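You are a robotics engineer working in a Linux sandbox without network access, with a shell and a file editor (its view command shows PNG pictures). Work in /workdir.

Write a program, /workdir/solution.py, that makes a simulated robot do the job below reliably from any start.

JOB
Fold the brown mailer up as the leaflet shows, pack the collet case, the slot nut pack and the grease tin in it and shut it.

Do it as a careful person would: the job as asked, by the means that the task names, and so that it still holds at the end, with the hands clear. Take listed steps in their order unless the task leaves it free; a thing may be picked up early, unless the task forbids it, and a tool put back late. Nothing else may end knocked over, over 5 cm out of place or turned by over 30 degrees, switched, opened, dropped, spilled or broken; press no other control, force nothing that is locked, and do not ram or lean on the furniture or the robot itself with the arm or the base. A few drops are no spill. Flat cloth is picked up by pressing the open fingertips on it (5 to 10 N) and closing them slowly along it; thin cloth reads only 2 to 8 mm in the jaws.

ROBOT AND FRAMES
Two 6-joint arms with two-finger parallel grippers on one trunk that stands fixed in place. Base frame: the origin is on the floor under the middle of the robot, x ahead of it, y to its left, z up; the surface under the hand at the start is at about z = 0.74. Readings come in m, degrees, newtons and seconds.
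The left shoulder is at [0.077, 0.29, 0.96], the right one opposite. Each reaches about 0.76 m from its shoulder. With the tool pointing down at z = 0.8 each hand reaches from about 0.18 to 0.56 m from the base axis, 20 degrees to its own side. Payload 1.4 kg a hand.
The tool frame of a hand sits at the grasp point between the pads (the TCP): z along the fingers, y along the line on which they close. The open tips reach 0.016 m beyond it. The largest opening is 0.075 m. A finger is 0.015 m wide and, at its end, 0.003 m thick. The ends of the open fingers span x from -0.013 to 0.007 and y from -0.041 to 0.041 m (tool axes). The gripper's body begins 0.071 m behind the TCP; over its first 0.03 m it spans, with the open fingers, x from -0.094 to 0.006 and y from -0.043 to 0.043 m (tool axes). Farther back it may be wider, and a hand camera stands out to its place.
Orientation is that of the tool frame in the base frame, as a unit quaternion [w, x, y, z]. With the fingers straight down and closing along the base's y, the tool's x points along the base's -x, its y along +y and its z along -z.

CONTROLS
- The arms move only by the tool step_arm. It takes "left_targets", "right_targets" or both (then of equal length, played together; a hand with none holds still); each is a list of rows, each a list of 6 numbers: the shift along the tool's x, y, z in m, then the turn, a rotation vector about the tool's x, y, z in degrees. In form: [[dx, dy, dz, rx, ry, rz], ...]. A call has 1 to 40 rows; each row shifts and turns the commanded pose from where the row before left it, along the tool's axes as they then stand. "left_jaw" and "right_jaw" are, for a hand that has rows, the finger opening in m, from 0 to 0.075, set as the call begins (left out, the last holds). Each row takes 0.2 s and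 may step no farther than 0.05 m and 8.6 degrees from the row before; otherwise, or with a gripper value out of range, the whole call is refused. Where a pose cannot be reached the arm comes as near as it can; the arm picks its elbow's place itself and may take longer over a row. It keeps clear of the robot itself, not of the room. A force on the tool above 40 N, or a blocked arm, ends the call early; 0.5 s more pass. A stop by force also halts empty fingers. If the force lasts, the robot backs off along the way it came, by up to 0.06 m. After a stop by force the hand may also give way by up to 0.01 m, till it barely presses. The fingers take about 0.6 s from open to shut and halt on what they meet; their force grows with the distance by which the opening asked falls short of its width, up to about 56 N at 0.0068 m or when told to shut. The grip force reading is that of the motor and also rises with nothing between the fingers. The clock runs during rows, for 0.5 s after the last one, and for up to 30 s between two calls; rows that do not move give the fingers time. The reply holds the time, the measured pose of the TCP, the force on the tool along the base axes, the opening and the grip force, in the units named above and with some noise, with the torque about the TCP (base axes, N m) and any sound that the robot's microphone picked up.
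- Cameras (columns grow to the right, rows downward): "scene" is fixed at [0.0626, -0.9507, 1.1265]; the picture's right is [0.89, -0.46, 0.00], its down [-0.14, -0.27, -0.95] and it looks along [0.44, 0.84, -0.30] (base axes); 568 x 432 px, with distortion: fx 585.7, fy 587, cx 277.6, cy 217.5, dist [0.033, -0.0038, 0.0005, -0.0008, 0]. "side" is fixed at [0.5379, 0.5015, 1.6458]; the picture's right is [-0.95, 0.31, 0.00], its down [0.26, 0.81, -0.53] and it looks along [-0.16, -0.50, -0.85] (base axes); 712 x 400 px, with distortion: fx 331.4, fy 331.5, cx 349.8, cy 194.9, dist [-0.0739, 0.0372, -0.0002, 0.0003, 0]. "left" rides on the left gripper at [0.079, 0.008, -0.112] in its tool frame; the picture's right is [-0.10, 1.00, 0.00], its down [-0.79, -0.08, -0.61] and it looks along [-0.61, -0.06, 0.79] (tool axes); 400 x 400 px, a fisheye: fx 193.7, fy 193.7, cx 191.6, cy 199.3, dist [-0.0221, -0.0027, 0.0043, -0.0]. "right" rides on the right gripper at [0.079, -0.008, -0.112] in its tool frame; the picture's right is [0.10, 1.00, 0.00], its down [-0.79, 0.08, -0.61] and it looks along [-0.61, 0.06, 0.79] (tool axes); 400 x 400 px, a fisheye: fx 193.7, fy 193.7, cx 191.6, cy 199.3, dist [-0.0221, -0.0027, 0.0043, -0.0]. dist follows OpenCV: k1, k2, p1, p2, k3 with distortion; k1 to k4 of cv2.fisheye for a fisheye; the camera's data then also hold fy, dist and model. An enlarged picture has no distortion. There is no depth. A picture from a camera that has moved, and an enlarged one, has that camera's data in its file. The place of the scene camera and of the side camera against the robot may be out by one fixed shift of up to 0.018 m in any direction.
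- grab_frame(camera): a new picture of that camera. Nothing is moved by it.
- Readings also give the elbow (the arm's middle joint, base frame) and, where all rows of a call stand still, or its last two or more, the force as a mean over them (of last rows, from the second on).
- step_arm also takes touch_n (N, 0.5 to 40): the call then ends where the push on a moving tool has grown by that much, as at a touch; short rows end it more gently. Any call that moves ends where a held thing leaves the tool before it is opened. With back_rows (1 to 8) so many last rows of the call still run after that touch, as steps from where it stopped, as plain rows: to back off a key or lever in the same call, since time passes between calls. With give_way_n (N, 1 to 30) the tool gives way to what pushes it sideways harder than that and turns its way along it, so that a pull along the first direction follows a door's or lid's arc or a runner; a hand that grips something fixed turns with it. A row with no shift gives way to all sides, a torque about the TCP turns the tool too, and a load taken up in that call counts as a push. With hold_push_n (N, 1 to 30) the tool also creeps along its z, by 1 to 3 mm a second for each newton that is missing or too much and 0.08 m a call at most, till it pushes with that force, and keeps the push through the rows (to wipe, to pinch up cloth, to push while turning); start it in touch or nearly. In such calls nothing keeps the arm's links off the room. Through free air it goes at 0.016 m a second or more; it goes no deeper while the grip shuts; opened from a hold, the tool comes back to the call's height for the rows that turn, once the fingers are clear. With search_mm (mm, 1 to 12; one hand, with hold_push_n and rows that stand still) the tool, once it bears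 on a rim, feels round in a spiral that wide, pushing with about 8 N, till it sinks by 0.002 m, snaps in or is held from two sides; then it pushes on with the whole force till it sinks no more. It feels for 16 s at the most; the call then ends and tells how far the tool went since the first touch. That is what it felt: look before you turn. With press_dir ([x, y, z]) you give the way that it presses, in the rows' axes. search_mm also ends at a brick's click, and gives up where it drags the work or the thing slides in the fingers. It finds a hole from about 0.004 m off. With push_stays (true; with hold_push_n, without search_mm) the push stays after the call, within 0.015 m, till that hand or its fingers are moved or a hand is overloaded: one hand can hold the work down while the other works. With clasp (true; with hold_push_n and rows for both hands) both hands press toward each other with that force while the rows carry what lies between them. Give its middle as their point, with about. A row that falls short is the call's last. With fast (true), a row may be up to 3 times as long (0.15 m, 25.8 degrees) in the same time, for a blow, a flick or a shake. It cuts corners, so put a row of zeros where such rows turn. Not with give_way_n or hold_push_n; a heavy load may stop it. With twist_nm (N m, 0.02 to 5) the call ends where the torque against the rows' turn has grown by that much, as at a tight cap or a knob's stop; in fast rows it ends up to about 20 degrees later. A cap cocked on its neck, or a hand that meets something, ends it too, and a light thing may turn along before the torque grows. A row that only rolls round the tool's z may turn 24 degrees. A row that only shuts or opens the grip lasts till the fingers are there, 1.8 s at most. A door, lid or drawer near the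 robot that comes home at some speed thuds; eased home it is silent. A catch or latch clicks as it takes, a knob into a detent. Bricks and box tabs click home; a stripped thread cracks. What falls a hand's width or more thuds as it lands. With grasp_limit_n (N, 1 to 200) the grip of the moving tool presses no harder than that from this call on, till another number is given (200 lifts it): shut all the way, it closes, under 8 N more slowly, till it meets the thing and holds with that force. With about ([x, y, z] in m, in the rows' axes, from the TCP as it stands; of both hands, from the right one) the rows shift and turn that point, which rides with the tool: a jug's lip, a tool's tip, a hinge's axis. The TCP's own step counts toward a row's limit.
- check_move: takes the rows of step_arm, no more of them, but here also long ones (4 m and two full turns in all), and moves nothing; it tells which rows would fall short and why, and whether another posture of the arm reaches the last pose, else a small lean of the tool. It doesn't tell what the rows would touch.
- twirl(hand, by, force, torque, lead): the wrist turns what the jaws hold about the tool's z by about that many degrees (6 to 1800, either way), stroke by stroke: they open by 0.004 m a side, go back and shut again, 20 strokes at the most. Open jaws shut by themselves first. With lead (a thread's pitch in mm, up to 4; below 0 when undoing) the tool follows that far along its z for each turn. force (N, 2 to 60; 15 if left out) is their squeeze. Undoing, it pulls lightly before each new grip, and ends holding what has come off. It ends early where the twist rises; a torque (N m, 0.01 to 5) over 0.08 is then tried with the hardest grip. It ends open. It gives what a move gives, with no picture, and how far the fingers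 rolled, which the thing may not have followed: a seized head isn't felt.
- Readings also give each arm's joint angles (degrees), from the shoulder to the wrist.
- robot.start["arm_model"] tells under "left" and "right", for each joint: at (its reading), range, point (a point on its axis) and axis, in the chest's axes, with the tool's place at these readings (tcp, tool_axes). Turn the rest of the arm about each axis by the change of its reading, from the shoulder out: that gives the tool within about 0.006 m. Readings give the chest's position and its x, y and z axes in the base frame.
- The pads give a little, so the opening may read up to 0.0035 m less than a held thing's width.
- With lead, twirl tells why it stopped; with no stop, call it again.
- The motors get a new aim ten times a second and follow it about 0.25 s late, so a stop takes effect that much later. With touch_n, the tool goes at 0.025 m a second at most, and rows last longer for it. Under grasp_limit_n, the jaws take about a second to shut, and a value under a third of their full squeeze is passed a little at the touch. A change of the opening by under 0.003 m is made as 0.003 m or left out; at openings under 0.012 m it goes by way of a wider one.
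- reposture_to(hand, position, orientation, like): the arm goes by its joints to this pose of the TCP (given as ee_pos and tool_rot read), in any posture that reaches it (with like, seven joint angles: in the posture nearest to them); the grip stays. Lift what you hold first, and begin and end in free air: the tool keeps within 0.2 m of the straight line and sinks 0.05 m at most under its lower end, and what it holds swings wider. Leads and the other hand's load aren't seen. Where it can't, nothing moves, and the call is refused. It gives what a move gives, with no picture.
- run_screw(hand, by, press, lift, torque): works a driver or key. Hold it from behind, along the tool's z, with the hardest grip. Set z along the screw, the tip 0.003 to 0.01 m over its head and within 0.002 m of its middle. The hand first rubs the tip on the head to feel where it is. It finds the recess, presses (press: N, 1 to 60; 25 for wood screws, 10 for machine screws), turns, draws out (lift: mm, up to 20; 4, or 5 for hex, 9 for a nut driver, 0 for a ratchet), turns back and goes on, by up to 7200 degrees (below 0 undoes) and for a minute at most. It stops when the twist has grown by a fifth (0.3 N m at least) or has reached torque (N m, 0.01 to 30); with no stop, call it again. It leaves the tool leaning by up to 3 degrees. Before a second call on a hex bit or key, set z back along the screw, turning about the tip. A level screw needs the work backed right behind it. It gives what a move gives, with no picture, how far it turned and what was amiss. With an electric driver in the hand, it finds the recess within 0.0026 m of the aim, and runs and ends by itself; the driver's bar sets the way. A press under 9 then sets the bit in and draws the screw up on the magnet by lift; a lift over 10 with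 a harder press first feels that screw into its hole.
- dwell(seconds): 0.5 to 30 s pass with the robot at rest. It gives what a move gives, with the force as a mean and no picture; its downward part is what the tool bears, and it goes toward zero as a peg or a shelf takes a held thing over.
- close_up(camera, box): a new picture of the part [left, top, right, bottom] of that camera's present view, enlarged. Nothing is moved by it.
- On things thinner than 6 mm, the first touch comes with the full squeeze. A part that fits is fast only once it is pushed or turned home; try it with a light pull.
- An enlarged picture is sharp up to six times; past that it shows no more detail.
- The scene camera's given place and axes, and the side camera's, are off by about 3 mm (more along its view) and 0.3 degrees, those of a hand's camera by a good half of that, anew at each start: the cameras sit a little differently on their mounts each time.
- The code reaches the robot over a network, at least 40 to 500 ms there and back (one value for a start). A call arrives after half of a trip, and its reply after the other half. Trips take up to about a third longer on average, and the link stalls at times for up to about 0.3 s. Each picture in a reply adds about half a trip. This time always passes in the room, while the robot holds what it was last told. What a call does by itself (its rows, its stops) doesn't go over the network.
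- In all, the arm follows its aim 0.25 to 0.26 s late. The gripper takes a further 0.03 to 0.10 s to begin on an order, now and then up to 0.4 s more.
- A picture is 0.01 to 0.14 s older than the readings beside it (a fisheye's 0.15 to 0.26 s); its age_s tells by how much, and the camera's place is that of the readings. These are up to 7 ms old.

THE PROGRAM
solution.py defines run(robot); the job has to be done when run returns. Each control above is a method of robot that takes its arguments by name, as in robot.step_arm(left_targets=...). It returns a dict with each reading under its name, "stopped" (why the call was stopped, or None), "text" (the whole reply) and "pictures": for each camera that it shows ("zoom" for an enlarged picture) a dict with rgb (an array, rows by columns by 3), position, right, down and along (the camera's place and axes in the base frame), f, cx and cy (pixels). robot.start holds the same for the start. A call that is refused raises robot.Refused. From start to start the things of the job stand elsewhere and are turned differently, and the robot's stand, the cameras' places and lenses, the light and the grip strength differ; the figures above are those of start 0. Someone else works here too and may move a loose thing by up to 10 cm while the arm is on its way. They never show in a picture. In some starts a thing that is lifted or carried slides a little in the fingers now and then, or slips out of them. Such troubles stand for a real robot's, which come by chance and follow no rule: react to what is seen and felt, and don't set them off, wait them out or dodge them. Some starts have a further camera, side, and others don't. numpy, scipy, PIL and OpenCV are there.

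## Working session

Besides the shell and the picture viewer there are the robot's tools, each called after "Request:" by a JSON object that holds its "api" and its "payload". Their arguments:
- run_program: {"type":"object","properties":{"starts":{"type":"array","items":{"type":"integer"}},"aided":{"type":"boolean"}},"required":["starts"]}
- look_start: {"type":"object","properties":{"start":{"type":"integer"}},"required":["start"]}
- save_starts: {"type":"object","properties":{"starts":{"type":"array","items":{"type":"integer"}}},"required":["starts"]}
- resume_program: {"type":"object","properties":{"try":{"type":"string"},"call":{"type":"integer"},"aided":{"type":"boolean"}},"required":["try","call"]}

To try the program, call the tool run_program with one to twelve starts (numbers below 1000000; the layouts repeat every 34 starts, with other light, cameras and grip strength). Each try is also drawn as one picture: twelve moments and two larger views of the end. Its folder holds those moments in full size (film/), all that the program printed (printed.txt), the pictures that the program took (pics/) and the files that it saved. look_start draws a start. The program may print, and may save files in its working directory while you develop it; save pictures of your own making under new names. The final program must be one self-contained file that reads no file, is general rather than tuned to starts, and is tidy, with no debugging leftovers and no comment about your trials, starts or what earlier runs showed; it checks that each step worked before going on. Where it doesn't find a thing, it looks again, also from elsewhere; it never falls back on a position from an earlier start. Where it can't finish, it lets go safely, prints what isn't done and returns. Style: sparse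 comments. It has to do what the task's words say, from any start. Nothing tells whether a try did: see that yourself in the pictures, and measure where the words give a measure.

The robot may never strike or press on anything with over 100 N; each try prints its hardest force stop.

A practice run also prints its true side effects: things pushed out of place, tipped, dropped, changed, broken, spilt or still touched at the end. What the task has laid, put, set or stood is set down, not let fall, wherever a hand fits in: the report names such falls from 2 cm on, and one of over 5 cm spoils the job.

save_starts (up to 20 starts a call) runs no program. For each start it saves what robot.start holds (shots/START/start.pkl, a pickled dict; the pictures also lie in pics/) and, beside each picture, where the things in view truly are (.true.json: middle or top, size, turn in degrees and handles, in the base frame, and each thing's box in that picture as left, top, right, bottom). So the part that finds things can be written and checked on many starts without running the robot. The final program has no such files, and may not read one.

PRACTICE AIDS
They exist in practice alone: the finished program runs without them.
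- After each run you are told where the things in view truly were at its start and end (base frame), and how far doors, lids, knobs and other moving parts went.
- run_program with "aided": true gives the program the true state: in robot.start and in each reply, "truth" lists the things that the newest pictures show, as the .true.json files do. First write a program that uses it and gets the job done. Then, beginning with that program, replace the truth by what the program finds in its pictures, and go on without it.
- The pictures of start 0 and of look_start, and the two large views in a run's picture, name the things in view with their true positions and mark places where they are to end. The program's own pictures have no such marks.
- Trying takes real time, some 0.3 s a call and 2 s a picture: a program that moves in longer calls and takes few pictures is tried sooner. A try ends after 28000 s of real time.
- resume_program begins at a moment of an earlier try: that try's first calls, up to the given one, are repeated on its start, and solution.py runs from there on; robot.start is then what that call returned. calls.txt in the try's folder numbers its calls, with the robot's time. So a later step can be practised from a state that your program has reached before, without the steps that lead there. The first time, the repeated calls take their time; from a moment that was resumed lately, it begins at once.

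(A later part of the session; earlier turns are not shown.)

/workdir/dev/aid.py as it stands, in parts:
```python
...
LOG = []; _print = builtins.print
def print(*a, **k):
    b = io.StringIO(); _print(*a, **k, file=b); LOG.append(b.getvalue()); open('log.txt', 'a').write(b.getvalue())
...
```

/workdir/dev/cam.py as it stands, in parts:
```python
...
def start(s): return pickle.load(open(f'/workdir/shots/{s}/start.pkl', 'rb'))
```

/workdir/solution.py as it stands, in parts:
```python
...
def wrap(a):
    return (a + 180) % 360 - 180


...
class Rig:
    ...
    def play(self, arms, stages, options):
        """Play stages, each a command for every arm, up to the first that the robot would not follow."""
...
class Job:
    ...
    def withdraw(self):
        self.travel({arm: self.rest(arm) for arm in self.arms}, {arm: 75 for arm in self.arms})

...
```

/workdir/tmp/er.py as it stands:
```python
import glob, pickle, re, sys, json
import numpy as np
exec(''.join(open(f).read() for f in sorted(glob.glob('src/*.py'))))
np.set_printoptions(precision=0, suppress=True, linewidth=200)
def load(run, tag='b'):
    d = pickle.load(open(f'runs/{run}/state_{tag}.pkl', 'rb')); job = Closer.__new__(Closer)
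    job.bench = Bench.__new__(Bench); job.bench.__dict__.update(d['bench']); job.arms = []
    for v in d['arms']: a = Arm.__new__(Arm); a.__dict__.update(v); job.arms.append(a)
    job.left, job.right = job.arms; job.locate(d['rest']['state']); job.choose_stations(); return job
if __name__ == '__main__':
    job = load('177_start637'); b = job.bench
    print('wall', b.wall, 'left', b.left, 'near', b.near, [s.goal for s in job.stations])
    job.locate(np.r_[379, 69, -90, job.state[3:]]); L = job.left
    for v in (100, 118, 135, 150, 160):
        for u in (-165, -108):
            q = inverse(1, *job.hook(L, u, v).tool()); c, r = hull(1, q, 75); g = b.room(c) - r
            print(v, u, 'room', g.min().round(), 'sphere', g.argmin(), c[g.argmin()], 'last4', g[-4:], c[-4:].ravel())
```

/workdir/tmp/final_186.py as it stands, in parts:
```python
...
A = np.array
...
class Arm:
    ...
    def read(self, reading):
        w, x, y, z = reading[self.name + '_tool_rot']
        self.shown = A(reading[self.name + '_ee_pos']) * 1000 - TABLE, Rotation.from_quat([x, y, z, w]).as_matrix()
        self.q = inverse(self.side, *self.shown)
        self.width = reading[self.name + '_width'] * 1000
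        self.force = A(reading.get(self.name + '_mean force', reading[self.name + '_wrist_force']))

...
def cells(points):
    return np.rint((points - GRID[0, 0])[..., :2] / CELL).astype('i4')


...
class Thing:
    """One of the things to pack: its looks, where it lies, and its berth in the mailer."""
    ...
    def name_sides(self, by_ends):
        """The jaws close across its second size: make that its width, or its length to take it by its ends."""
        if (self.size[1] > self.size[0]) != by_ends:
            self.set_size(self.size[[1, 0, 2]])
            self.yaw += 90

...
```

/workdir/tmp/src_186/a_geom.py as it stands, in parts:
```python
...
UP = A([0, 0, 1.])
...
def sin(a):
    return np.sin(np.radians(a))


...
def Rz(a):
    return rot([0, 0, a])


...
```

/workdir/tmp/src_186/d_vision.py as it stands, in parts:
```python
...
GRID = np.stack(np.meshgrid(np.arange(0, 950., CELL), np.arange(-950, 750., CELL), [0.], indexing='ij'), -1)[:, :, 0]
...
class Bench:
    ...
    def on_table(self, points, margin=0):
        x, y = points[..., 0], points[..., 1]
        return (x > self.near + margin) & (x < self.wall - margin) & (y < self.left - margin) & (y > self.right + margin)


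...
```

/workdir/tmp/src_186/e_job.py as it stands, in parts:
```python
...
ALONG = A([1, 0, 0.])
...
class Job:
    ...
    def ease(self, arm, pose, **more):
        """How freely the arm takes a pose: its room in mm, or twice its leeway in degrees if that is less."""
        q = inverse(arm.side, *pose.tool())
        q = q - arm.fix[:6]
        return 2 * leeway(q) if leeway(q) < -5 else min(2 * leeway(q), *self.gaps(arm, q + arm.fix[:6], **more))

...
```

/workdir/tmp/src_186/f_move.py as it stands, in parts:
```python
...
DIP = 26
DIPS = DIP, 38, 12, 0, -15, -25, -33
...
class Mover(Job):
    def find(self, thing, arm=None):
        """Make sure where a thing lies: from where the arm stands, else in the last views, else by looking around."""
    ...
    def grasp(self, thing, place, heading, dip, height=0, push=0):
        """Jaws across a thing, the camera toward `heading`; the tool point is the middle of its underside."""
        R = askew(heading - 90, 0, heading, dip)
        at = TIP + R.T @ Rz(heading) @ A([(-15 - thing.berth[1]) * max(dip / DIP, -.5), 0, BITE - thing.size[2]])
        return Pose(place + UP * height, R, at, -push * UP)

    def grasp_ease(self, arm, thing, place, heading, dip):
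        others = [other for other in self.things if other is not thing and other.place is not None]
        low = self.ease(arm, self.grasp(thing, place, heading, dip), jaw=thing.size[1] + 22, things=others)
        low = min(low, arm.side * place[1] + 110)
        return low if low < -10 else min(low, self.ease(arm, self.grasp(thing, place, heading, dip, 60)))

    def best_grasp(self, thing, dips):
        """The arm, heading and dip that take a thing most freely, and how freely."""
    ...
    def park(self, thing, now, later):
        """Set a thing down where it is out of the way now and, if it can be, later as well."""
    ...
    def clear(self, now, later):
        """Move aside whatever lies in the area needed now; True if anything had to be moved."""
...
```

```bash
cd /workdir; grep -n "class Bench" -A95 src/d_vision.py
```

```text
244:class Bench:
245-    """The table's edges, the wall behind it, and the leaflet that leans back on its stand."""
246-    SHEET = A([(150 * up, y, 260 * up) for up in np.linspace(0, 1, 30) for y in np.linspace(-420, 0, 42)])
247-    FACING = A([-.866, 0, .5])
248-
249-    def __init__(self, views):
250-        mat = plan_view(views, [view.mat for view in views]) > .3 + .1 * len(views)
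251-        x, y, _ = GRID[cv2.morphologyEx(mat.astype('u1'), cv2.MORPH_OPEN, np.ones((5, 5))) > 0].T
252-        if len(x) < 2000:
253-            raise Trouble('the table is not in sight')
254-        self.near, self.wall = np.percentile(x, (.3, 99.7))
255-        self.right, self.left = np.percentile(y, (.1, 99.8))
256-        paper = [view.colours['white'] + .4 * view.card - view.green for view in views]
257-
258-        def score(place):
259-            sheet, normal, total = self.SHEET @ Rz(place[2]).T + (*place[:2], 0), Rz(place[2]) @ self.FACING, 0
260-            for view, image in zip(views, paper):
261-                rays = sheet - view.eye
262-                total += view.sample(image, view.pixels(sheet)) @ (abs(rays @ normal) / (np.linalg.norm(rays, axis=1) + 30) ** 3)
263-            return total
264-
265-        first = max(((self.wall - depth, y, 0) for depth in (280, 220) for y in range(-450, 100, 60)), key=score)
266-        place = climb(score, first, (24, 24, 8))[0]
267-        self.corner, self.axes = A([*place[:2], 0]), Rz(place[2])
268-
269-    def off_leaflet(self, points):
270-        points = (points - self.corner) @ self.axes
271-        outside = A([points @ self.FACING, abs(points[..., 1] + 210) - 210, points[..., 2] - 265])
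272-        return np.linalg.norm(np.maximum(outside, 0), axis=0) + np.minimum(outside.max(0), 0)
273-
274-    def room(self, points):
275-        """Distance of each point from the leaflet, the wall, and the door frame past the table's left end."""
276-        depth, short = self.wall - points[..., 0], self.left + 45 - points[..., 1]
277-        door = np.hypot(np.maximum(depth - 120, 0), np.maximum(short, 0))
278-        return np.minimum.reduce([self.off_leaflet(points), depth, door])
279-
280-    def on_table(self, points, margin=0):
281-        x, y = points[..., 0], points[..., 1]
282-        return (x > self.near + margin) & (x < self.wall - margin) & (y < self.left - margin) & (y > self.right + margin)
283-
284-
285-class Thing:
286-    """One of the things to pack: its looks, where it lies, and its berth in the mailer."""
287-
288-    def __init__(self, name, colour, size, berth, tilt):
289-        self.name, self.colour, self.berth, self.tilt = name, colour, berth, tilt
290-        self.place, self.yaw, self.upset = None, 0., False
291-        self.set_size(size)
292-
293-    def set_size(self, size):
294-        self.size, self.round = A(size, float), size[0] == size[1]
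295-        self.radius = size[0] / 2 if self.round else np.hypot(*size[:2]) / 2
296-        outline = [(cos(a), sin(a)) for a in range(0, 360, 20)] if self.round else [(1, 1), (-1, 1), (-1, -1), (1, -1)]
297-        self.corners = A([(x / 2, y / 2, z) for z in (1, .66 * self.round) for x, y in outline]) * self.size
298-
299-    def name_sides(self, by_ends):
300-        """The jaws close across its second size: make that its width, or its length to take it by its ends."""
301-        if (self.size[1] > self.size[0]) != by_ends:
302-            self.set_size(self.size[[1, 0, 2]])
303-            self.yaw += 90
304-
305-    def points(self):
306-        top = self.corners[:len(self.corners) // 2]
307-        rim = np.linspace(top, np.roll(top, 1, 0), 1 if self.round else 6).reshape(-1, 3)
308-        return rim * (1, 1, .7) @ Rz(self.yaw).T + self.place
309-
310-    def outline(self, view, x, y, yaw, scale=1.):
311-        return cv2.convexHull(view.pixels(self.corners * (scale, scale, 1) @ Rz(yaw).T + (x, y, 0)).astype('f4'))[:, 0]
312-
313-    def bare(self, view):
314-        """Share of its outline, as last found, in which a view shows the table or the mailer."""
315-        outline = [self.outline(view, *self.place[:2], self.yaw)]
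316-        return view.overlap(view.mat | view.card, outline) / (view.stencil(outline).sum() + 1)
317-
318-    def search(self, views, allowed):
319-        """Roughly where its colour shows as a patch of its own size, if anywhere."""
320-        def share(image, width):
321-            return cv2.blur(image, (width // CELL, width // CELL))
322-
323-        def seen(images):
324-            return plan_view(views, images, self.size[2])
325-
326-        bright = seen([view.green | view.card | np.any(list(view.colours.values()), 0) for view in views]) + .3
327-        own, blue = (seen([view.colours[colour] for view in views]) / bright for colour in (self.colour, 'blue'))
328-        score = share(own, 45) - share(own, 105) - (self.colour != 'blue') * 3 * share(blue, 55)
329-        score[~allowed] = 0
330-        return GRID.reshape(-1, 3)[score.argmax()] if score.max() > .07 else None
331-
332-    def refine(self, views, allowed, near):
333-        """Fit its outline near a place, also lying on its side once it may have been upset; False if it is not there."""
334-        if near is None:
335-            return False
336-        images = [np.any(list(view.colours.values()), 0) + 1. * view.colours[self.colour] - 2 * (view.mat | view.card)
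337-                  for view in views]
338-
339-        def score(x):
```

```bash
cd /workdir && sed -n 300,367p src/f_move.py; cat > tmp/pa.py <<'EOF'
exec(open('tmp/er.py').read().split("if __name__")[0])
def tell(*a, **k): pass
RUNS = {}
for d in sorted(glob.glob('runs/1[5-7][0-9]_start*/state_w.pkl')): RUNS[int(re.findall(r'start(\d+)', d)[0]) % 34] = d.split('/')[1]
def loadw(k):
    job = load(RUNS[k], 'w'); d = pickle.load(open(f'runs/{RUNS[k]}/state_w.pkl', 'rb'))
    job.things = [Thing('collet case', 'blue', (64, 42, 20), (52, -3), -10), Thing('slot nut pack', 'white', (56, 38, 22), (-54, -5), 10), Thing('grease tin', 'red', (44, 44, 19), (-3, -12), 0)]
    for t, v in zip(job.things, d['things']): t.place, t.yaw = v['place'], v['yaw'] + (90 if v['size'][1] > v['size'][0] else 0)
    job.work_area = d['rest']['work_area']; return job
if __name__ == '__main__':
    print(len(RUNS), RUNS[1])
    job = loadw(1); b = job.bench; print(b.near, b.wall, b.corner, b.axes[0], b.right)
    t = job.things[1]; job.things[0].place = job.centre.copy(); t.place, t.yaw = A([215, -422, 0.]), 99
    for ends in (False, True):
        t.name_sides(ends)
        for h in (t.yaw % 360, (t.yaw + 180) % 360):
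            print(ends, h, [round(job.grasp_ease(job.right, t, t.place, h, d)) for d in DIPS], DIPS)
    t.name_sides(False)
    for y in range(-480, -150, 40):
        print(y, ' | '.join(' '.join(f'{job.grasp_ease(job.right, t, A([x, y, 0.]), h, DIP):4.0f}' for h in (145, 180, 215, 250)) + f' w{job.work_area[tuple(cells(A([x, y, 0.])))]:3.0f}' for x in range(200, 380, 30)))
EOF
python3 tmp/pa.py
```

```text
            steps = (*(b - a)[:2], 0) + clasp[0] @ (Rz(b[2]) - Rz(a[2])).T
            through(hands(b, 0, 0, 1, 6, pulls=[.8 * step / (np.linalg.norm(step) + 2) for step in steps]), speed=60, rest=0)
            self.locate(np.r_[b, self.state[3:]])
        through(hands(end, 0, 0, .8, 5), hands(end, 0, 2, 0, 1), hands(end, 10, 4), hands(end, 14, 45), speed=50)

    def choose_stations(self):
        """Where the mailer is to lie while its long walls are raised, for its ears and sides, and for packing."""
        first = Station(self.bench, (376, 388), (20, 75),
                        ((126, 202, 86, 22), (235, 60, 20, 10), (140, 105, 0, 5), (77, 257, 0, 0)), (384, 35))
        second = Station(self.bench, (362, 386), (20, 135),
                         ((274, 85, 58, 22), (335, 22, 42, 22), (356, 35, 179, 52), (374, 15, 171, 52)), first.goal)
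        third = Station(self.bench, (390, 394), (20, 70),
                        ((228, 23, 72, 22), (283, 73, 176, 26), (308, 23, 212, 52)), (392, 35))
        self.stations = first, second, third

    def square_up(self, station):
        """Slide the mailer, one or both long walls raised, by the ends of its flat sides."""
        def slide():
            def room(arm, dip):
                poses = [self.pad(arm, clasp, state, dip, 12, height) for state in path for height in (0, 45)]
                return min(15, *(self.room(arm, pose, self.span()) for pose in poses))

            clasp = A([(-204.2, 0, 0), (204.2, 0, 0)]), 0, (0, 0)
            steps = np.linalg.norm((self.state[:3] - station.goal) / (25, 25, 7))
            path = np.linspace(self.state[:3], station.goal, 2 + int(steps))
            self.drag(clasp, [max((3, 14, 26, 36), key=lambda dip: room(arm, dip)) for arm in self.arms], path)

        if all(abs(self.angles['outer' + end]) + abs(self.angles['top' + end] + self.angles['inner' + end]) < 7 for end in 'LR'):
            self.attempt('squaring the mailer up', slide, {wall: (self.angles[wall], 4) for wall in ('back', 'front')},
                         lambda: station.suits(self.state), 2, needed=False)

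    def make_way(self):
        """Put aside what is in the way, or else slide the mailer on by one stroke; True once all is in place."""
        goal, second = (station.goal for station in self.stations[:2])
        lanes = [(x, y, 0) + Rz(yaw) @ (u, v, 0) for x, y, yaw in (goal, second) for u, v in LANES]
        for thing in self.things:
            self.find(thing)
        if self.stations[0].suits(self.state):
            self.work_area = distance_to([self.state, flat(*second)], lanes)
            return not self.clear(self.work_area, self.work_area)
        strokes = self.plan(goal)
        areas = [([flat(*state) for state in path],
                  [self.pad(arm, clasp, state, 0, 8).place for state in path for arm in self.arms])
                 for clasp, _, path in strokes]
        later = distance_to(sum((area[0] for area in areas), [flat(*second)]), sum((area[1] for area in areas), lanes))
        if not self.clear(distance_to(*areas[0]), later):
            self.aimed = strokes[0]
            self.drag(*strokes[0])

    def arrange(self):
        """Bring the mailer before the robot with its lid away from it, and put the things out of the way."""
        self.choose_stations()
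        troubles = 0
        for _ in range(24):
            self.aimed = None
            try:
                if self.make_way():
                    return
            except Trouble as trouble:
                print(f'bringing the mailer into place: {trouble}')
                self.back_off()
                troubles += 1
                if troubles > 8:
                    break
            self.inspect()
            if self.aimed and (abs(wrap(self.state[:3] - self.aimed[2][-1])) > (20, 20, 8)).any():
                self.slips.append(self.aimed[0][0].tolist())
        raise Trouble('the mailer cannot be brought into place')
34 171_start477
145.0 635.0 [ 367. -324.    0.] [1. 0. 0.] -750.43
False 99 [-20, -25, -14, -8, -2, 1, 4] (26, 38, 12, 0, -15, -25, -33)
False 279 [-65, -80, -44, -22, -28, -31, -34] (26, 38, 12, 0, -15, -25, -33)
True 189 [-47, -80, -26, -26, 3, -21, -48] (26, 38, 12, 0, -15, -25, -33)
True 9 [-49, -66, -26, -58, -80, -80, -80] (26, 38, 12, 0, -15, -25, -33)
-480  -56  -62  -56  -38 w281 |  -26  -32  -26  -26 w269 |  -26  -26  -26  -16 w263 |   -8  -26    1   -7 w257 |   22    1   28    1 w251 |    9   26    9   -6 w245
-440  -56  -62  -56  -28 w249 |  -26  -32  -26  -15 w231 |  -26  -26  -26   -5 w223 |   -8  -26    1    5 w217 |   22    1   28   13 w211 |    9   26    9   -6 w205
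-400  -56  -62  -56  -14 w217 |  -26  -32  -26  -11 w199 |  -26  -26  -26   10 w185 |   -8  -26    1   19 w177 |   22    1   28   20 w171 |    9   26    9   -6 w165
-360  -56  -62  -56  -41 w186 |  -26  -32  -26  -11 w167 |  -26  -26  -26   19 w149 |   -8  -26    1   28 w137 |   22    1   28   20 w131 |    9   26    9   -6 w125
-320  -56  -12  -56  -41 w159 |  -26  -32  -26  -11 w137 |  -26  -26  -26   19 w117 |   -8  -26    1   28 w 99 |   22    1   28   20 w 91 |   16   26    9   -6 w 85
-280  -56  -12  -56  -41 w135 |  -26  -32  -26  -11 w111 |  -26  -26  -26   19 w 88 |   -8  -26    1   28 w 67 |   22    1   28   28 w 53 |   28   27   13   11 w 45
-240  -56  -62  -56  -41 w112 |  -26  -32  -26  -11 w 93 |  -26  -26  -26   19 w 65 |   -8  -26    1   28 w 39 |   22    1   28   28 w 18 |   28   28   28   25 w  5
-200  -56  -62  -56  -41 w 86 |  -26  -32  -26  -11 w 63 |  -26  -26  -26   19 w 43 |   -8  -26    1   28 w 25 |   22    1   28   28 w  0 |   28   28   28   28 w  0
-160  -56  -62  -56  -41 w 70 |  -26  -32  -26  -11 w 42 |  -26  -26  -26   19 w 14 |   -8  -26    1   28 w  0 |   22    1   28   28 w  0 |   28   28   28   28 w  0
```

```bash
cd /workdir && nproc && cat > tmp/pb.py <<'EOF'
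exec(open('tmp/pa.py').read().split("if __name__ == '__main__':\n    print(len")[0])
import time, copy
from multiprocessing import Pool
def old_park(self, thing, now, later):
    for least in (3, -10):
        for by_ends in (False, True):
            thing.name_sides(by_ends)
            (arm, heading, dip), ease = self.best_grasp(thing, DIPS)
            if ease >= least: break
        else: continue
        break
    else: return f'reach {ease:.0f}'
    start, apart = thing.place, np.full(now.shape, 130.)
    for other in self.things:
        if other is not thing and other.place is not None:
            apart = np.minimum(apart, np.linalg.norm(GRID - other.place, axis=2))
    merit = np.minimum(later, 75) + apart / 3 - np.linalg.norm(GRID - start, axis=2) / 25
    merit += np.minimum(self.bench.room(GRID), 130) / 6
    merit[(now < thing.radius + 18) | (apart < 85) | ~self.bench.on_table(GRID, thing.radius + 15)] = -np.inf
    spots, merit = GRID[::4, ::4].reshape(-1, 3), merit[::4, ::4].ravel()
    order = np.argsort(-merit)[:np.isfinite(merit).sum()]
    choices = ((spot, turn, bow) for spot in spots[order] for turn in 180 + A([0, -35, -70, 35]) * arm.side
               if min(self.grasp_ease(arm, thing, spot, turn, d) for d in (dip, DIP)) > 14 for bow in (0, 50, 100))
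    n = 0
    for spot, turn, bow in choices:
        n += 1
        shares = np.linspace(0, 1, 10)[1:]
        places = A([start + (spot - start) * s - ALONG * bow * sin(180 * s ** .6) for s in shares])
        way = [self.grasp(thing, place, heading + (turn - heading) * s, dip, 40) for place, s in zip(places, shares)]
        room = self.bench.room(places + UP * 40).min()
        if room > thing.radius and min(self.ease(arm, pose, jaw=thing.size[1]) for pose in way) > 2:
            thing.place, thing.yaw = spot, turn
            return None
    return f'noroom {arm.name} h{heading:.0f} d{dip} e{ease:.0f} ends{by_ends} n{n}'
def chain(job, t, park):
    for i in range(4):
        t.name_sides(False)
        if job.best_grasp(t, (DIP,))[1] >= 3: return f'ok{i}'
        r = park(job, t, job.work_area, job.work_area)
        if r: return r
    return 'loop'
def case(seed):
    rng = np.random.default_rng(seed); k = seed % 34; job = loadw(k); i = rng.integers(3); t = job.things[i]
    for o in job.things[:i]: o.place = job.centre + job.axes @ (*o.berth, 0)
    while True:
        p = t.place + Rz(rng.uniform(0, 360)) @ ALONG * rng.uniform(40, 100)
        if job.bench.on_table(p, t.radius + 10) and job.bench.room(p) > t.radius + 5 and all(np.linalg.norm(o.place - p) > o.radius + t.radius for o in job.things if o is not t) and (abs((p - job.centre) @ job.axes)[:2] > (95 + t.radius, 56 + t.radius)).any(): break
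    t.place = p; return job, t, k
def one(seed):
    job, t, k = case(seed); p, yaw = t.place, t.yaw; t0 = time.time()
    return seed, k, t.name[:4], p[:2], round(yaw % 180), chain(job, t, old_park), round(time.time() - t0, 1)
if __name__ == '__main__':
    from collections import Counter
    with Pool(int(sys.argv[2])) as P: R = P.map(one, range(int(sys.argv[1])), 4)
    print(Counter(r[5].split()[0] for r in R))
    for r in R:
        if not r[5].startswith('ok'): print(*r)
EOF
export OMP_NUM_THREADS=1 OPENBLAS_NUM_THREADS=1; time timeout 550 python3 tmp/pb.py 680 $(nproc)
```

```text
2
Counter({'ok0': 593, 'ok1': 80, 'ok2': 3, 'noroom': 3, 'reach': 1})
249 11 grea [735. 277.] 180 reach -24 0.1
414 6 grea [189. 286.] 110 noroom left h180 d-33 e22 endsFalse n0 0.9
477 1 slot [ 214. -409.] 101 noroom right h101 d-33 e6 endsFalse n42 2.2
501 25 grea [194. 233.] 0 noroom left h200 d-33 e24 endsFalse n0 0.8
real	0m28.923s
user	0m28.403s
sys	0m0.392s
```

```bash
cd /workdir && export OMP_NUM_THREADS=1 OPENBLAS_NUM_THREADS=1; time timeout 570 python3 tmp/pb.py 8000 2 > tmp/pb_old.txt; cat tmp/pb_old.txt | sort -k2,2n -k3,3 | cut -c1-120
```

```text
1327 1 slot [ 223. -414.] 101 noroom right h101 d-33 e16 endsFalse n42 2.0
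1429 1 slot [ 209. -352.] 101 noroom right h101 d-33 e2 endsFalse n42 2.0
1599 1 slot [ 219. -262.] 101 noroom right h101 d-33 e11 endsFalse n42 2.0
1769 1 slot [ 214. -389.] 101 noroom right h101 d-33 e6 endsFalse n42 2.0
2449 1 slot [ 213. -314.] 101 noroom right h101 d-33 e6 endsFalse n42 2.0
2483 1 slot [ 205. -376.] 101 noroom right h101 d-33 e-3 endsFalse n42 2.2
2687 1 slot [ 210. -383.] 101 noroom right h101 d-33 e3 endsFalse n42 2.1
2721 1 slot [ 231. -411.] 101 noroom right h101 d-33 e23 endsFalse n42 2.0
2755 1 slot [ 221. -314.] 101 noroom right h101 d-33 e14 endsFalse n42 2.0
3061 1 slot [ 205. -345.] 101 noroom right h101 d-33 e-2 endsFalse n42 2.1
477 1 slot [ 214. -409.] 101 noroom right h101 d-33 e6 endsFalse n42 2.0
5169 1 slot [ 202. -325.] 101 noroom right h101 d-33 e-6 endsFalse n42 2.1
5475 1 slot [ 206. -339.] 101 noroom right h101 d-33 e-1 endsFalse n42 1.9
6733 1 slot [ 209. -390.] 101 noroom right h101 d-33 e2 endsFalse n42 1.9
7481 1 slot [ 215. -318.] 101 noroom right h101 d-33 e8 endsFalse n42 1.9
7617 1 slot [ 201. -346.] 101 noroom right h101 d-33 e-6 endsFalse n42 1.9
7787 1 slot [ 219. -400.] 101 noroom right h101 d-33 e12 endsFalse n42 2.0
1498 2 coll [ 189. -500.] 78 noroom right h168 d-33 e6 endsTrue n0 1.6
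1634 2 coll [ 219. -493.] 78 noroom right h258 d-33 e14 endsFalse n0 1.6
2926 2 coll [ 190. -517.] 78 noroom right h168 d-33 e8 endsTrue n0 1.6
3164 2 coll [ 224. -535.] 78 noroom right h258 d-33 e19 endsFalse n0 1.6
3402 2 coll [ 211. -535.] 78 noroom right h258 d-33 e6 endsFalse n0 1.6
5068 2 coll [ 190. -525.] 78 noroom right h168 d-33 e9 endsTrue n0 1.6
6972 2 coll [ 210. -496.] 78 noroom right h258 d-33 e5 endsFalse n0 1.5
7074 2 coll [ 217. -526.] 78 noroom right h258 d-33 e12 endsFalse n0 1.5
7346 2 coll [ 220. -501.] 78 noroom right h258 d-33 e14 endsFalse n0 1.5
988 2 coll [ 192. -536.] 78 noroom right h168 d-33 e8 endsTrue n0 1.6
2080 6 grea [206. 238.] 110 noroom left h180 d-33 e24 endsFalse n0 0.8
2964 6 grea [182. 325.] 110 noroom left h160 d-33 e17 endsFalse n0 0.8
3202 6 grea [195. 245.] 110 noroom left h180 d-33 e25 endsFalse n0 0.8
3814 6 grea [196. 291.] 110 noroom left h180 d-33 e25 endsFalse n0 0.8
414 6 grea [189. 286.] 110 noroom left h180 d-33 e22 endsFalse n0 0.8
5956 6 grea [202. 267.] 110 noroom left h180 d-33 e25 endsFalse n0 0.8
6636 6 grea [198. 289.] 110 noroom left h180 d-33 e25 endsFalse n0 0.8
686 6 grea [190. 298.] 110 noroom left h180 d-33 e22 endsFalse n0 0.8
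6874 6 grea [181. 280.] 110 noroom left h160 d-33 e16 endsFalse n0 0.7
6908 6 grea [183. 271.] 110 noroom left h160 d-33 e18 endsFalse n0 0.7
7010 6 grea [180. 262.] 110 noroom left h160 d-33 e15 endsFalse n0 0.8
1133 11 grea [729. 287.] 180 reach -22 0.1
1847 11 grea [732. 277.] 180 reach -23 0.1
2221 11 grea [739. 288.] 180 reach -25 0.1
249 11 grea [735. 277.] 180 reach -24 0.1
5995 11 grea [731. 253.] 180 reach -23 0.1
1555 25 grea [194. 284.] 0 noroom left h180 d-33 e25 endsFalse n0 0.7
1657 25 grea [191. 268.] 0 noroom left h180 d-33 e24 endsFalse n0 0.8
1997 25 grea [193. 318.] 0 noroom left h180 d-33 e25 endsFalse n0 0.7
2201 25 grea [210. 205.] 0 noroom left h200 d-33 e25 endsFalse n0 0.8
2439 25 grea [203. 233.] 0 noroom left h200 d-33 e25 endsFalse n0 0.8
3221 25 grea [201. 255.] 0 noroom left h180 d-33 e25 endsFalse n0 0.8
3425 25 grea [190. 220.] 0 noroom left h200 d-33 e20 endsFalse n0 0.8
501 25 grea [194. 233.] 0 noroom left h200 d-33 e24 endsFalse n0 0.8
5125 25 grea [209. 242.] 0 noroom left h200 d-33 e25 endsFalse n0 0.8
5431 25 grea [189. 199.] 0 noroom left h200 d-33 e19 endsFalse n0 0.7
5703 25 grea [207. 209.] 0 noroom left h200 d-33 e25 endsFalse n0 0.7
5737 25 grea [192. 228.] 0 noroom left h200 d-33 e22 endsFalse n0 0.7
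6961 25 grea [210. 244.] 0 noroom left h180 d-33 e22 endsFalse n0 0.7
7539 25 grea [191. 237.] 0 noroom left h180 d-33 e23 endsFalse n0 0.7
7709 25 grea [191. 281.] 0 noroom left h180 d-33 e24 endsFalse n0 0.7
7743 25 grea [205. 232.] 0 noroom left h200 d-33 e25 endsFalse n0 0.7
841 25 grea [192. 285.] 0 noroom left h180 d-33 e24 endsFalse n0 0.8
2002 30 grea [716. 252.] 0 reach -13 0.1
3294 30 grea [732. 268.] 0 reach -24 0.1
3396 30 grea [731. 287.] 0 reach -24 0.1
3498 30 grea [722. 303.] 0 reach -23 0.1
4484 30 grea [735. 293.] 0 reach -25 0.1
744 30 grea [714. 219.] 0 reach -22 0.1
7714 30 grea [723. 244.] 0 reach -22 0.1
2648 30 slot [ 707. -157.] 165 reach -44 0.0
3158 30 slot [ 706. -170.] 165 reach -43 0.0
4280 30 slot [ 697. -160.] 165 reach -40 0.0
6014 30 slot [ 676. -200.] 165 reach -33 0.0
Counter({'ok0': 7021, 'ok1': 860, 'noroom': 55, 'ok2': 48, 'reach': 16})
real	2m49.610s
user	5m30.509s
sys	0m3.415s
```

```bash
cd /workdir && cat > tmp/pc.py <<'EOF'
exec(open('tmp/pb.py').read().split("if __name__ == '__main__':\n    from coll")[0])
PASSES = eval(sys.argv[1]); TURNS = eval(sys.argv[2]); LOGS = []
def new_park(self, thing, now, later):
    for least in (3, -10):
        for by_ends in (False, True):
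            thing.name_sides(by_ends)
            (arm, heading, dip), ease = self.best_grasp(thing, DIPS)
            if ease >= least: break
        else: continue
        break
    else: return f'reach {ease:.0f}'
    start, apart = thing.place, np.full(now.shape, 130.)
    for other in self.things:
        if other is not thing and other.place is not None:
            apart = np.minimum(apart, np.linalg.norm(GRID - other.place, axis=2))
    merit = np.minimum(later, 75) + apart / 3 - np.linalg.norm(GRID - start, axis=2) / 25
    merit += np.minimum(self.bench.room(GRID), 130) / 6
    merit[(now < thing.radius + 18) | (apart < 85) | ~self.bench.on_table(GRID, thing.radius + 15)] = -np.inf
    spots, merit = GRID[::4, ::4].reshape(-1, 3), merit[::4, ::4].ravel()
    order = np.argsort(-merit)[:np.isfinite(merit).sum()]
    choices = ((spot, turn, bow, after) for after, least in PASSES for spot in spots[order] for turn in (*(180 + A(TURNS) * arm.side), heading)
               if self.grasp_ease(arm, thing, spot, turn, dip) > min(least, 14) and self.grasp_ease(arm, thing, spot, turn, after) > least for bow in (0, 50, 100))
    n = 0
    for spot, turn, bow, after in choices:
        n += 1
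        shares = np.linspace(0, 1, 10)[1:]
        places = A([start + (spot - start) * s - ALONG * bow * sin(180 * s ** .6) for s in shares])
        way = [self.grasp(thing, place, heading + (turn - heading) * s, dip, 40) for place, s in zip(places, shares)]
        room = self.bench.room(places + UP * 40).min()
        if room > thing.radius and min(self.ease(arm, pose, jaw=thing.size[1]) for pose in way) > min(2, ease - 2):
            thing.place, thing.yaw = spot, turn
            LOGS.append(f'[h{heading:.0f} d{dip} e{ease:.0f} -> {spot[:2]} h{turn:.0f} a{after}]')
            return None
    return f'noroom {arm.name} h{heading:.0f} d{dip} e{ease:.0f} ends{by_ends} n{n}'
def one(seed):
    LOGS.clear(); job, t, k = case(seed); p, yaw = t.place, t.yaw; t0 = time.time()
    return seed, k, t.name[:4], p[:2], round(yaw % 180), chain(job, t, new_park), round(time.time() - t0, 1), *LOGS
if __name__ == '__main__':
    from collections import Counter
    seeds = [int(l.split()[0]) for l in open('tmp/pb_old.txt') if 'noroom ' in l and not l.startswith('C')][::2]
    with Pool(2) as P: R = P.map(one, seeds, 1)
    print(Counter(r[5].split()[0] for r in R))
    for r in sorted(R, key=lambda r: r[1]): print(*r)
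EOF
export OMP_NUM_THREADS=1 OPENBLAS_NUM_THREADS=1; time timeout 570 python3 tmp/pc.py "((26,14),(0,21),(-15,21))" "[0,-35,-70,35]"
```

```text
Counter({'ok1': 26, 'ok2': 2})
1327 1 slot [ 223. -414.] 101 ok1 0.3 [h101 d-33 e16 -> [ 260. -410.] h101 a26]
1599 1 slot [ 219. -262.] 101 ok1 0.2 [h101 d-33 e11 -> [ 260. -270.] h101 a26]
2449 1 slot [ 213. -314.] 101 ok1 0.2 [h101 d-33 e6 -> [ 260. -270.] h101 a26]
2687 1 slot [ 210. -383.] 101 ok1 0.3 [h101 d-33 e3 -> [ 260. -390.] h101 a26]
2755 1 slot [ 221. -314.] 101 ok1 0.2 [h101 d-33 e14 -> [ 260. -270.] h101 a26]
5169 1 slot [ 202. -325.] 101 ok1 0.2 [h101 d-33 e-6 -> [ 260. -270.] h101 a26]
5475 1 slot [ 206. -339.] 101 ok1 0.3 [h101 d-33 e-1 -> [ 260. -270.] h101 a26]
7787 1 slot [ 219. -400.] 101 ok1 0.3 [h101 d-33 e12 -> [ 260. -390.] h101 a26]
1498 2 coll [ 189. -500.] 78 ok2 1.3 [h168 d-33 e6 -> [ 240. -510.] h250 a0] [h160 d-15 e27 -> [ 280. -430.] h250 a26]
3164 2 coll [ 224. -535.] 78 ok1 0.9 [h258 d-33 e19 -> [ 240. -510.] h250 a0]
5068 2 coll [ 190. -525.] 78 ok2 1.3 [h168 d-33 e9 -> [ 240. -510.] h250 a0] [h160 d-15 e27 -> [ 280. -430.] h250 a26]
7346 2 coll [ 220. -501.] 78 ok1 0.9 [h258 d-33 e14 -> [ 240. -510.] h250 a0]
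414 6 grea [189. 286.] 110 ok1 0.8 [h180 d-33 e22 -> [280. 310.] h180 a0]
2964 6 grea [182. 325.] 110 ok1 0.8 [h160 d-33 e17 -> [280. 310.] h180 a0]
6636 6 grea [198. 289.] 110 ok1 0.8 [h180 d-33 e25 -> [280. 310.] h180 a0]
6874 6 grea [181. 280.] 110 ok1 0.8 [h160 d-33 e16 -> [280. 310.] h180 a0]
7010 6 grea [180. 262.] 110 ok1 0.8 [h160 d-33 e15 -> [280. 310.] h180 a0]
501 25 grea [194. 233.] 0 ok1 1.0 [h200 d-33 e24 -> [240. 310.] h180 a-15]
841 25 grea [192. 285.] 0 ok1 1.0 [h180 d-33 e24 -> [240. 310.] h180 a-15]
1657 25 grea [191. 268.] 0 ok1 1.0 [h180 d-33 e24 -> [240. 310.] h180 a-15]
1997 25 grea [193. 318.] 0 ok1 1.0 [h180 d-33 e25 -> [240. 310.] h180 a-15]
2201 25 grea [210. 205.] 0 ok1 1.1 [h200 d-33 e25 -> [240. 310.] h180 a-15]
3221 25 grea [201. 255.] 0 ok1 1.0 [h180 d-33 e25 -> [240. 310.] h180 a-15]
3425 25 grea [190. 220.] 0 ok1 1.1 [h200 d-33 e20 -> [240. 310.] h180 a-15]
5737 25 grea [192. 228.] 0 ok1 1.1 [h200 d-33 e22 -> [240. 310.] h180 a-15]
6961 25 grea [210. 244.] 0 ok1 1.0 [h180 d-33 e22 -> [240. 310.] h180 a-15]
7539 25 grea [191. 237.] 0 ok1 1.0 [h180 d-33 e23 -> [240. 310.] h180 a-15]
7709 25 grea [191. 281.] 0 ok1 1.0 [h180 d-33 e24 -> [240. 310.] h180 a-15]
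real	0m11.368s
user	0m21.511s
sys	0m0.159s
```

```bash
cd /workdir && python3 - <<'EOF'
p='src/f_move.py'; s=open(p).read()
old="""        order = np.argsort(-merit)[:np.isfinite(merit).sum()]
        choices = ((spot, turn, bow) for spot in spots[order] for turn in 180 + A([0, -35, -70, 35]) * arm.side
                   if min(self.grasp_ease(arm, thing, spot, turn, d) for d in (dip, DIP)) > 14 for bow in (0, 50, 100))
"""
new="""        spots, turns = spots[np.argsort(-merit)[:np.isfinite(merit).sum()]], (*180 + A([0, -35, -70, 35]) * arm.side, heading)
        ease = partial(self.grasp_ease, arm, thing)
        # A spot where the usual grasp is free or, failing that, one from which it can be taken further.
        choices = ((spot, turn, bow) for then, least in ((DIP, 14), (0, 21), (-15, 21)) for spot in spots for turn in turns
                   if ease(spot, turn, dip) > 14 and ease(spot, turn, then) > least for bow in (0, 50, 100))
        enough = min(2, ease(start, heading, dip) - 2)
"""
assert old in s; s=s.replace(old,new)
old="for pose in way) > 2:\n"; assert s.count(old)==1; s=s.replace(old,"for pose in way) > enough:\n")
open(p,'w').write(s)
EOF
cat > dev/x12.py <<'EOF'
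def run(robot):
    c = A(next(t for t in robot.start['truth'] if t['name'] == 'brown mailer')['centre'][:2]) * 1000
    cases = {(367, -35): (2, (194, 250), 180, False), (261, -83): (2, (190, 286), 180, False), (347, -20): (1, (214, -400), 101, False), (283, -72): (0, (195, -510), 168, True)}
    i, xy, turn, ends = cases[min(cases, key=lambda k: np.linalg.norm(c - k))]
    job = play(robot, 'sa'); t = job.things[i]
    try:
        held = job.pick_up(t, (-33,), 40, False, -10) or job.pick_up(t, (-33,), 40, True, -10)
        arm, heading, dip = held; spot = A([*xy, 0.])
        if not t.round: turn = max((turn, turn + 90, turn - 90, turn + 180), key=lambda h: job.grasp_ease(arm, t, spot, h, dip) - 100 * (abs(wrap(2 * (h - turn))) > 90) * (ends == (t.size[1] > t.size[0])))
        print('held', arm.name, heading, dip, 'to', spot, turn, job.grasp_ease(arm, t, spot, turn, dip))
        job.carry(arm, t, job.grasp(t, spot, turn, dip, 40), job.grasp(t, spot, turn, dip, 12), speed=60); job.put_down(arm, t, dip); job.find(t, arm); job.withdraw()
        print('=== placed', t.place, t.yaw)
        for k in range(4):
            held = job.pick_up(t, (DIP,), 45)
            if held: print('=== held with the usual grasp', held[1:], held[0].width); job.put_down(held[0], t, DIP); break
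            job.park(t, job.work_area, job.work_area); print('=== parked', t.place, t.yaw)
    except Exception as e:
        import traceback; print('FAILED', repr(e), [(f.name, f.lineno) for f in traceback.extract_tb(e.__traceback__)][1:])
    _print(''.join(l for l in LOG if l.startswith(('===', 'held', 'FAILED', 'picking')) or 'stopped' in l))
EOF
bash dev/b.sh dev/x12.py
cat > tmp/pd.py <<'EOF'
exec(open('tmp/pb.py').read().split("if __name__ == '__main__':\n    from coll")[0])
def real_park(job, t, now, later):
    box = {}
    def pick_up(thing, dips, height, by_ends=False, least=3):
        thing.name_sides(by_ends); g, e = job.best_grasp(thing, dips)
        return g if e >= least else None
    def carry(arm, thing, *way, **k): box['p'] = way[-1]
    def put_down(arm, thing, dip): R = box['p'].R; thing.place, thing.yaw = box['p'].place * (1, 1, 0), np.degrees(np.arctan2(R[1, 0], R[0, 0]))
    job.pick_up, job.carry, job.put_down, job.find = pick_up, carry, put_down, lambda *a: None
    try: job.park(t, now, later)
    except Trouble as e: return 'reach' if 'reach' in str(e) else 'noroom'
def one(seed):
    job, t, k = case(seed)
    if seed >= 100000: t.yaw = np.random.default_rng(seed + 7).uniform(0, 180)
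    p, yaw = t.place, t.yaw; t0 = time.time()
    return seed, k, t.name[:4], p[:2], round(yaw % 180), chain(job, t, real_park), round(time.time() - t0, 1)
if __name__ == '__main__':
    from collections import Counter
    with Pool(2) as P: R = P.map(one, range(int(sys.argv[1]), int(sys.argv[2])), 4)
    print(Counter(r[5].split()[0] for r in R), 'slowest', max(r[6] for r in R))
    for r in sorted(R, key=lambda r: r[1]):
        if not r[5].startswith('ok'): print(*r)
EOF
export OMP_NUM_THREADS=1 OPENBLAS_NUM_THREADS=1; time timeout 570 python3 tmp/pd.py 100000 108000
```

```text
ok
Counter({'ok0': 6748, 'ok1': 1188, 'ok2': 44, 'reach': 13, 'loop': 6, 'ok3': 1}) slowest 2.1
104653 1 coll [ 252. -426.] 179 loop 0.4
105299 1 slot [ 251. -417.] 172 loop 0.3
107475 1 slot [ 246. -425.] 166 loop 0.3
107786 6 coll [ 468. -301.] 14 loop 0.1
100889 11 grea [725. 272.] 20 reach 0.1
103643 11 grea [730. 252.] 56 reach 0.1
105275 11 grea [728. 244.] 117 reach 0.1
105309 11 grea [717. 265.] 158 reach 0.1
106941 11 grea [722. 238.] 3 reach 0.1
102532 22 coll [ 260. -381.] 178 loop 0.2
103351 25 coll [ 251. -419.] 168 loop 0.2
102778 30 grea [728. 261.] 136 reach 0.1
103186 30 slot [ 676. -120.] 155 reach 0.0
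103526 30 slot [ 707. -184.] 111 reach 0.0
104036 30 slot [ 682. -202.] 50 reach 0.0
104444 30 slot [ 689. -197.] 23 reach 0.0
105158 30 slot [ 696. -126.] 176 reach 0.0
106960 30 grea [713. 204.] 21 reach 0.1
107096 30 slot [ 702. -159.] 47 reach 0.0
real	2m24.417s
user	4m40.042s
sys	0m4.049s
```

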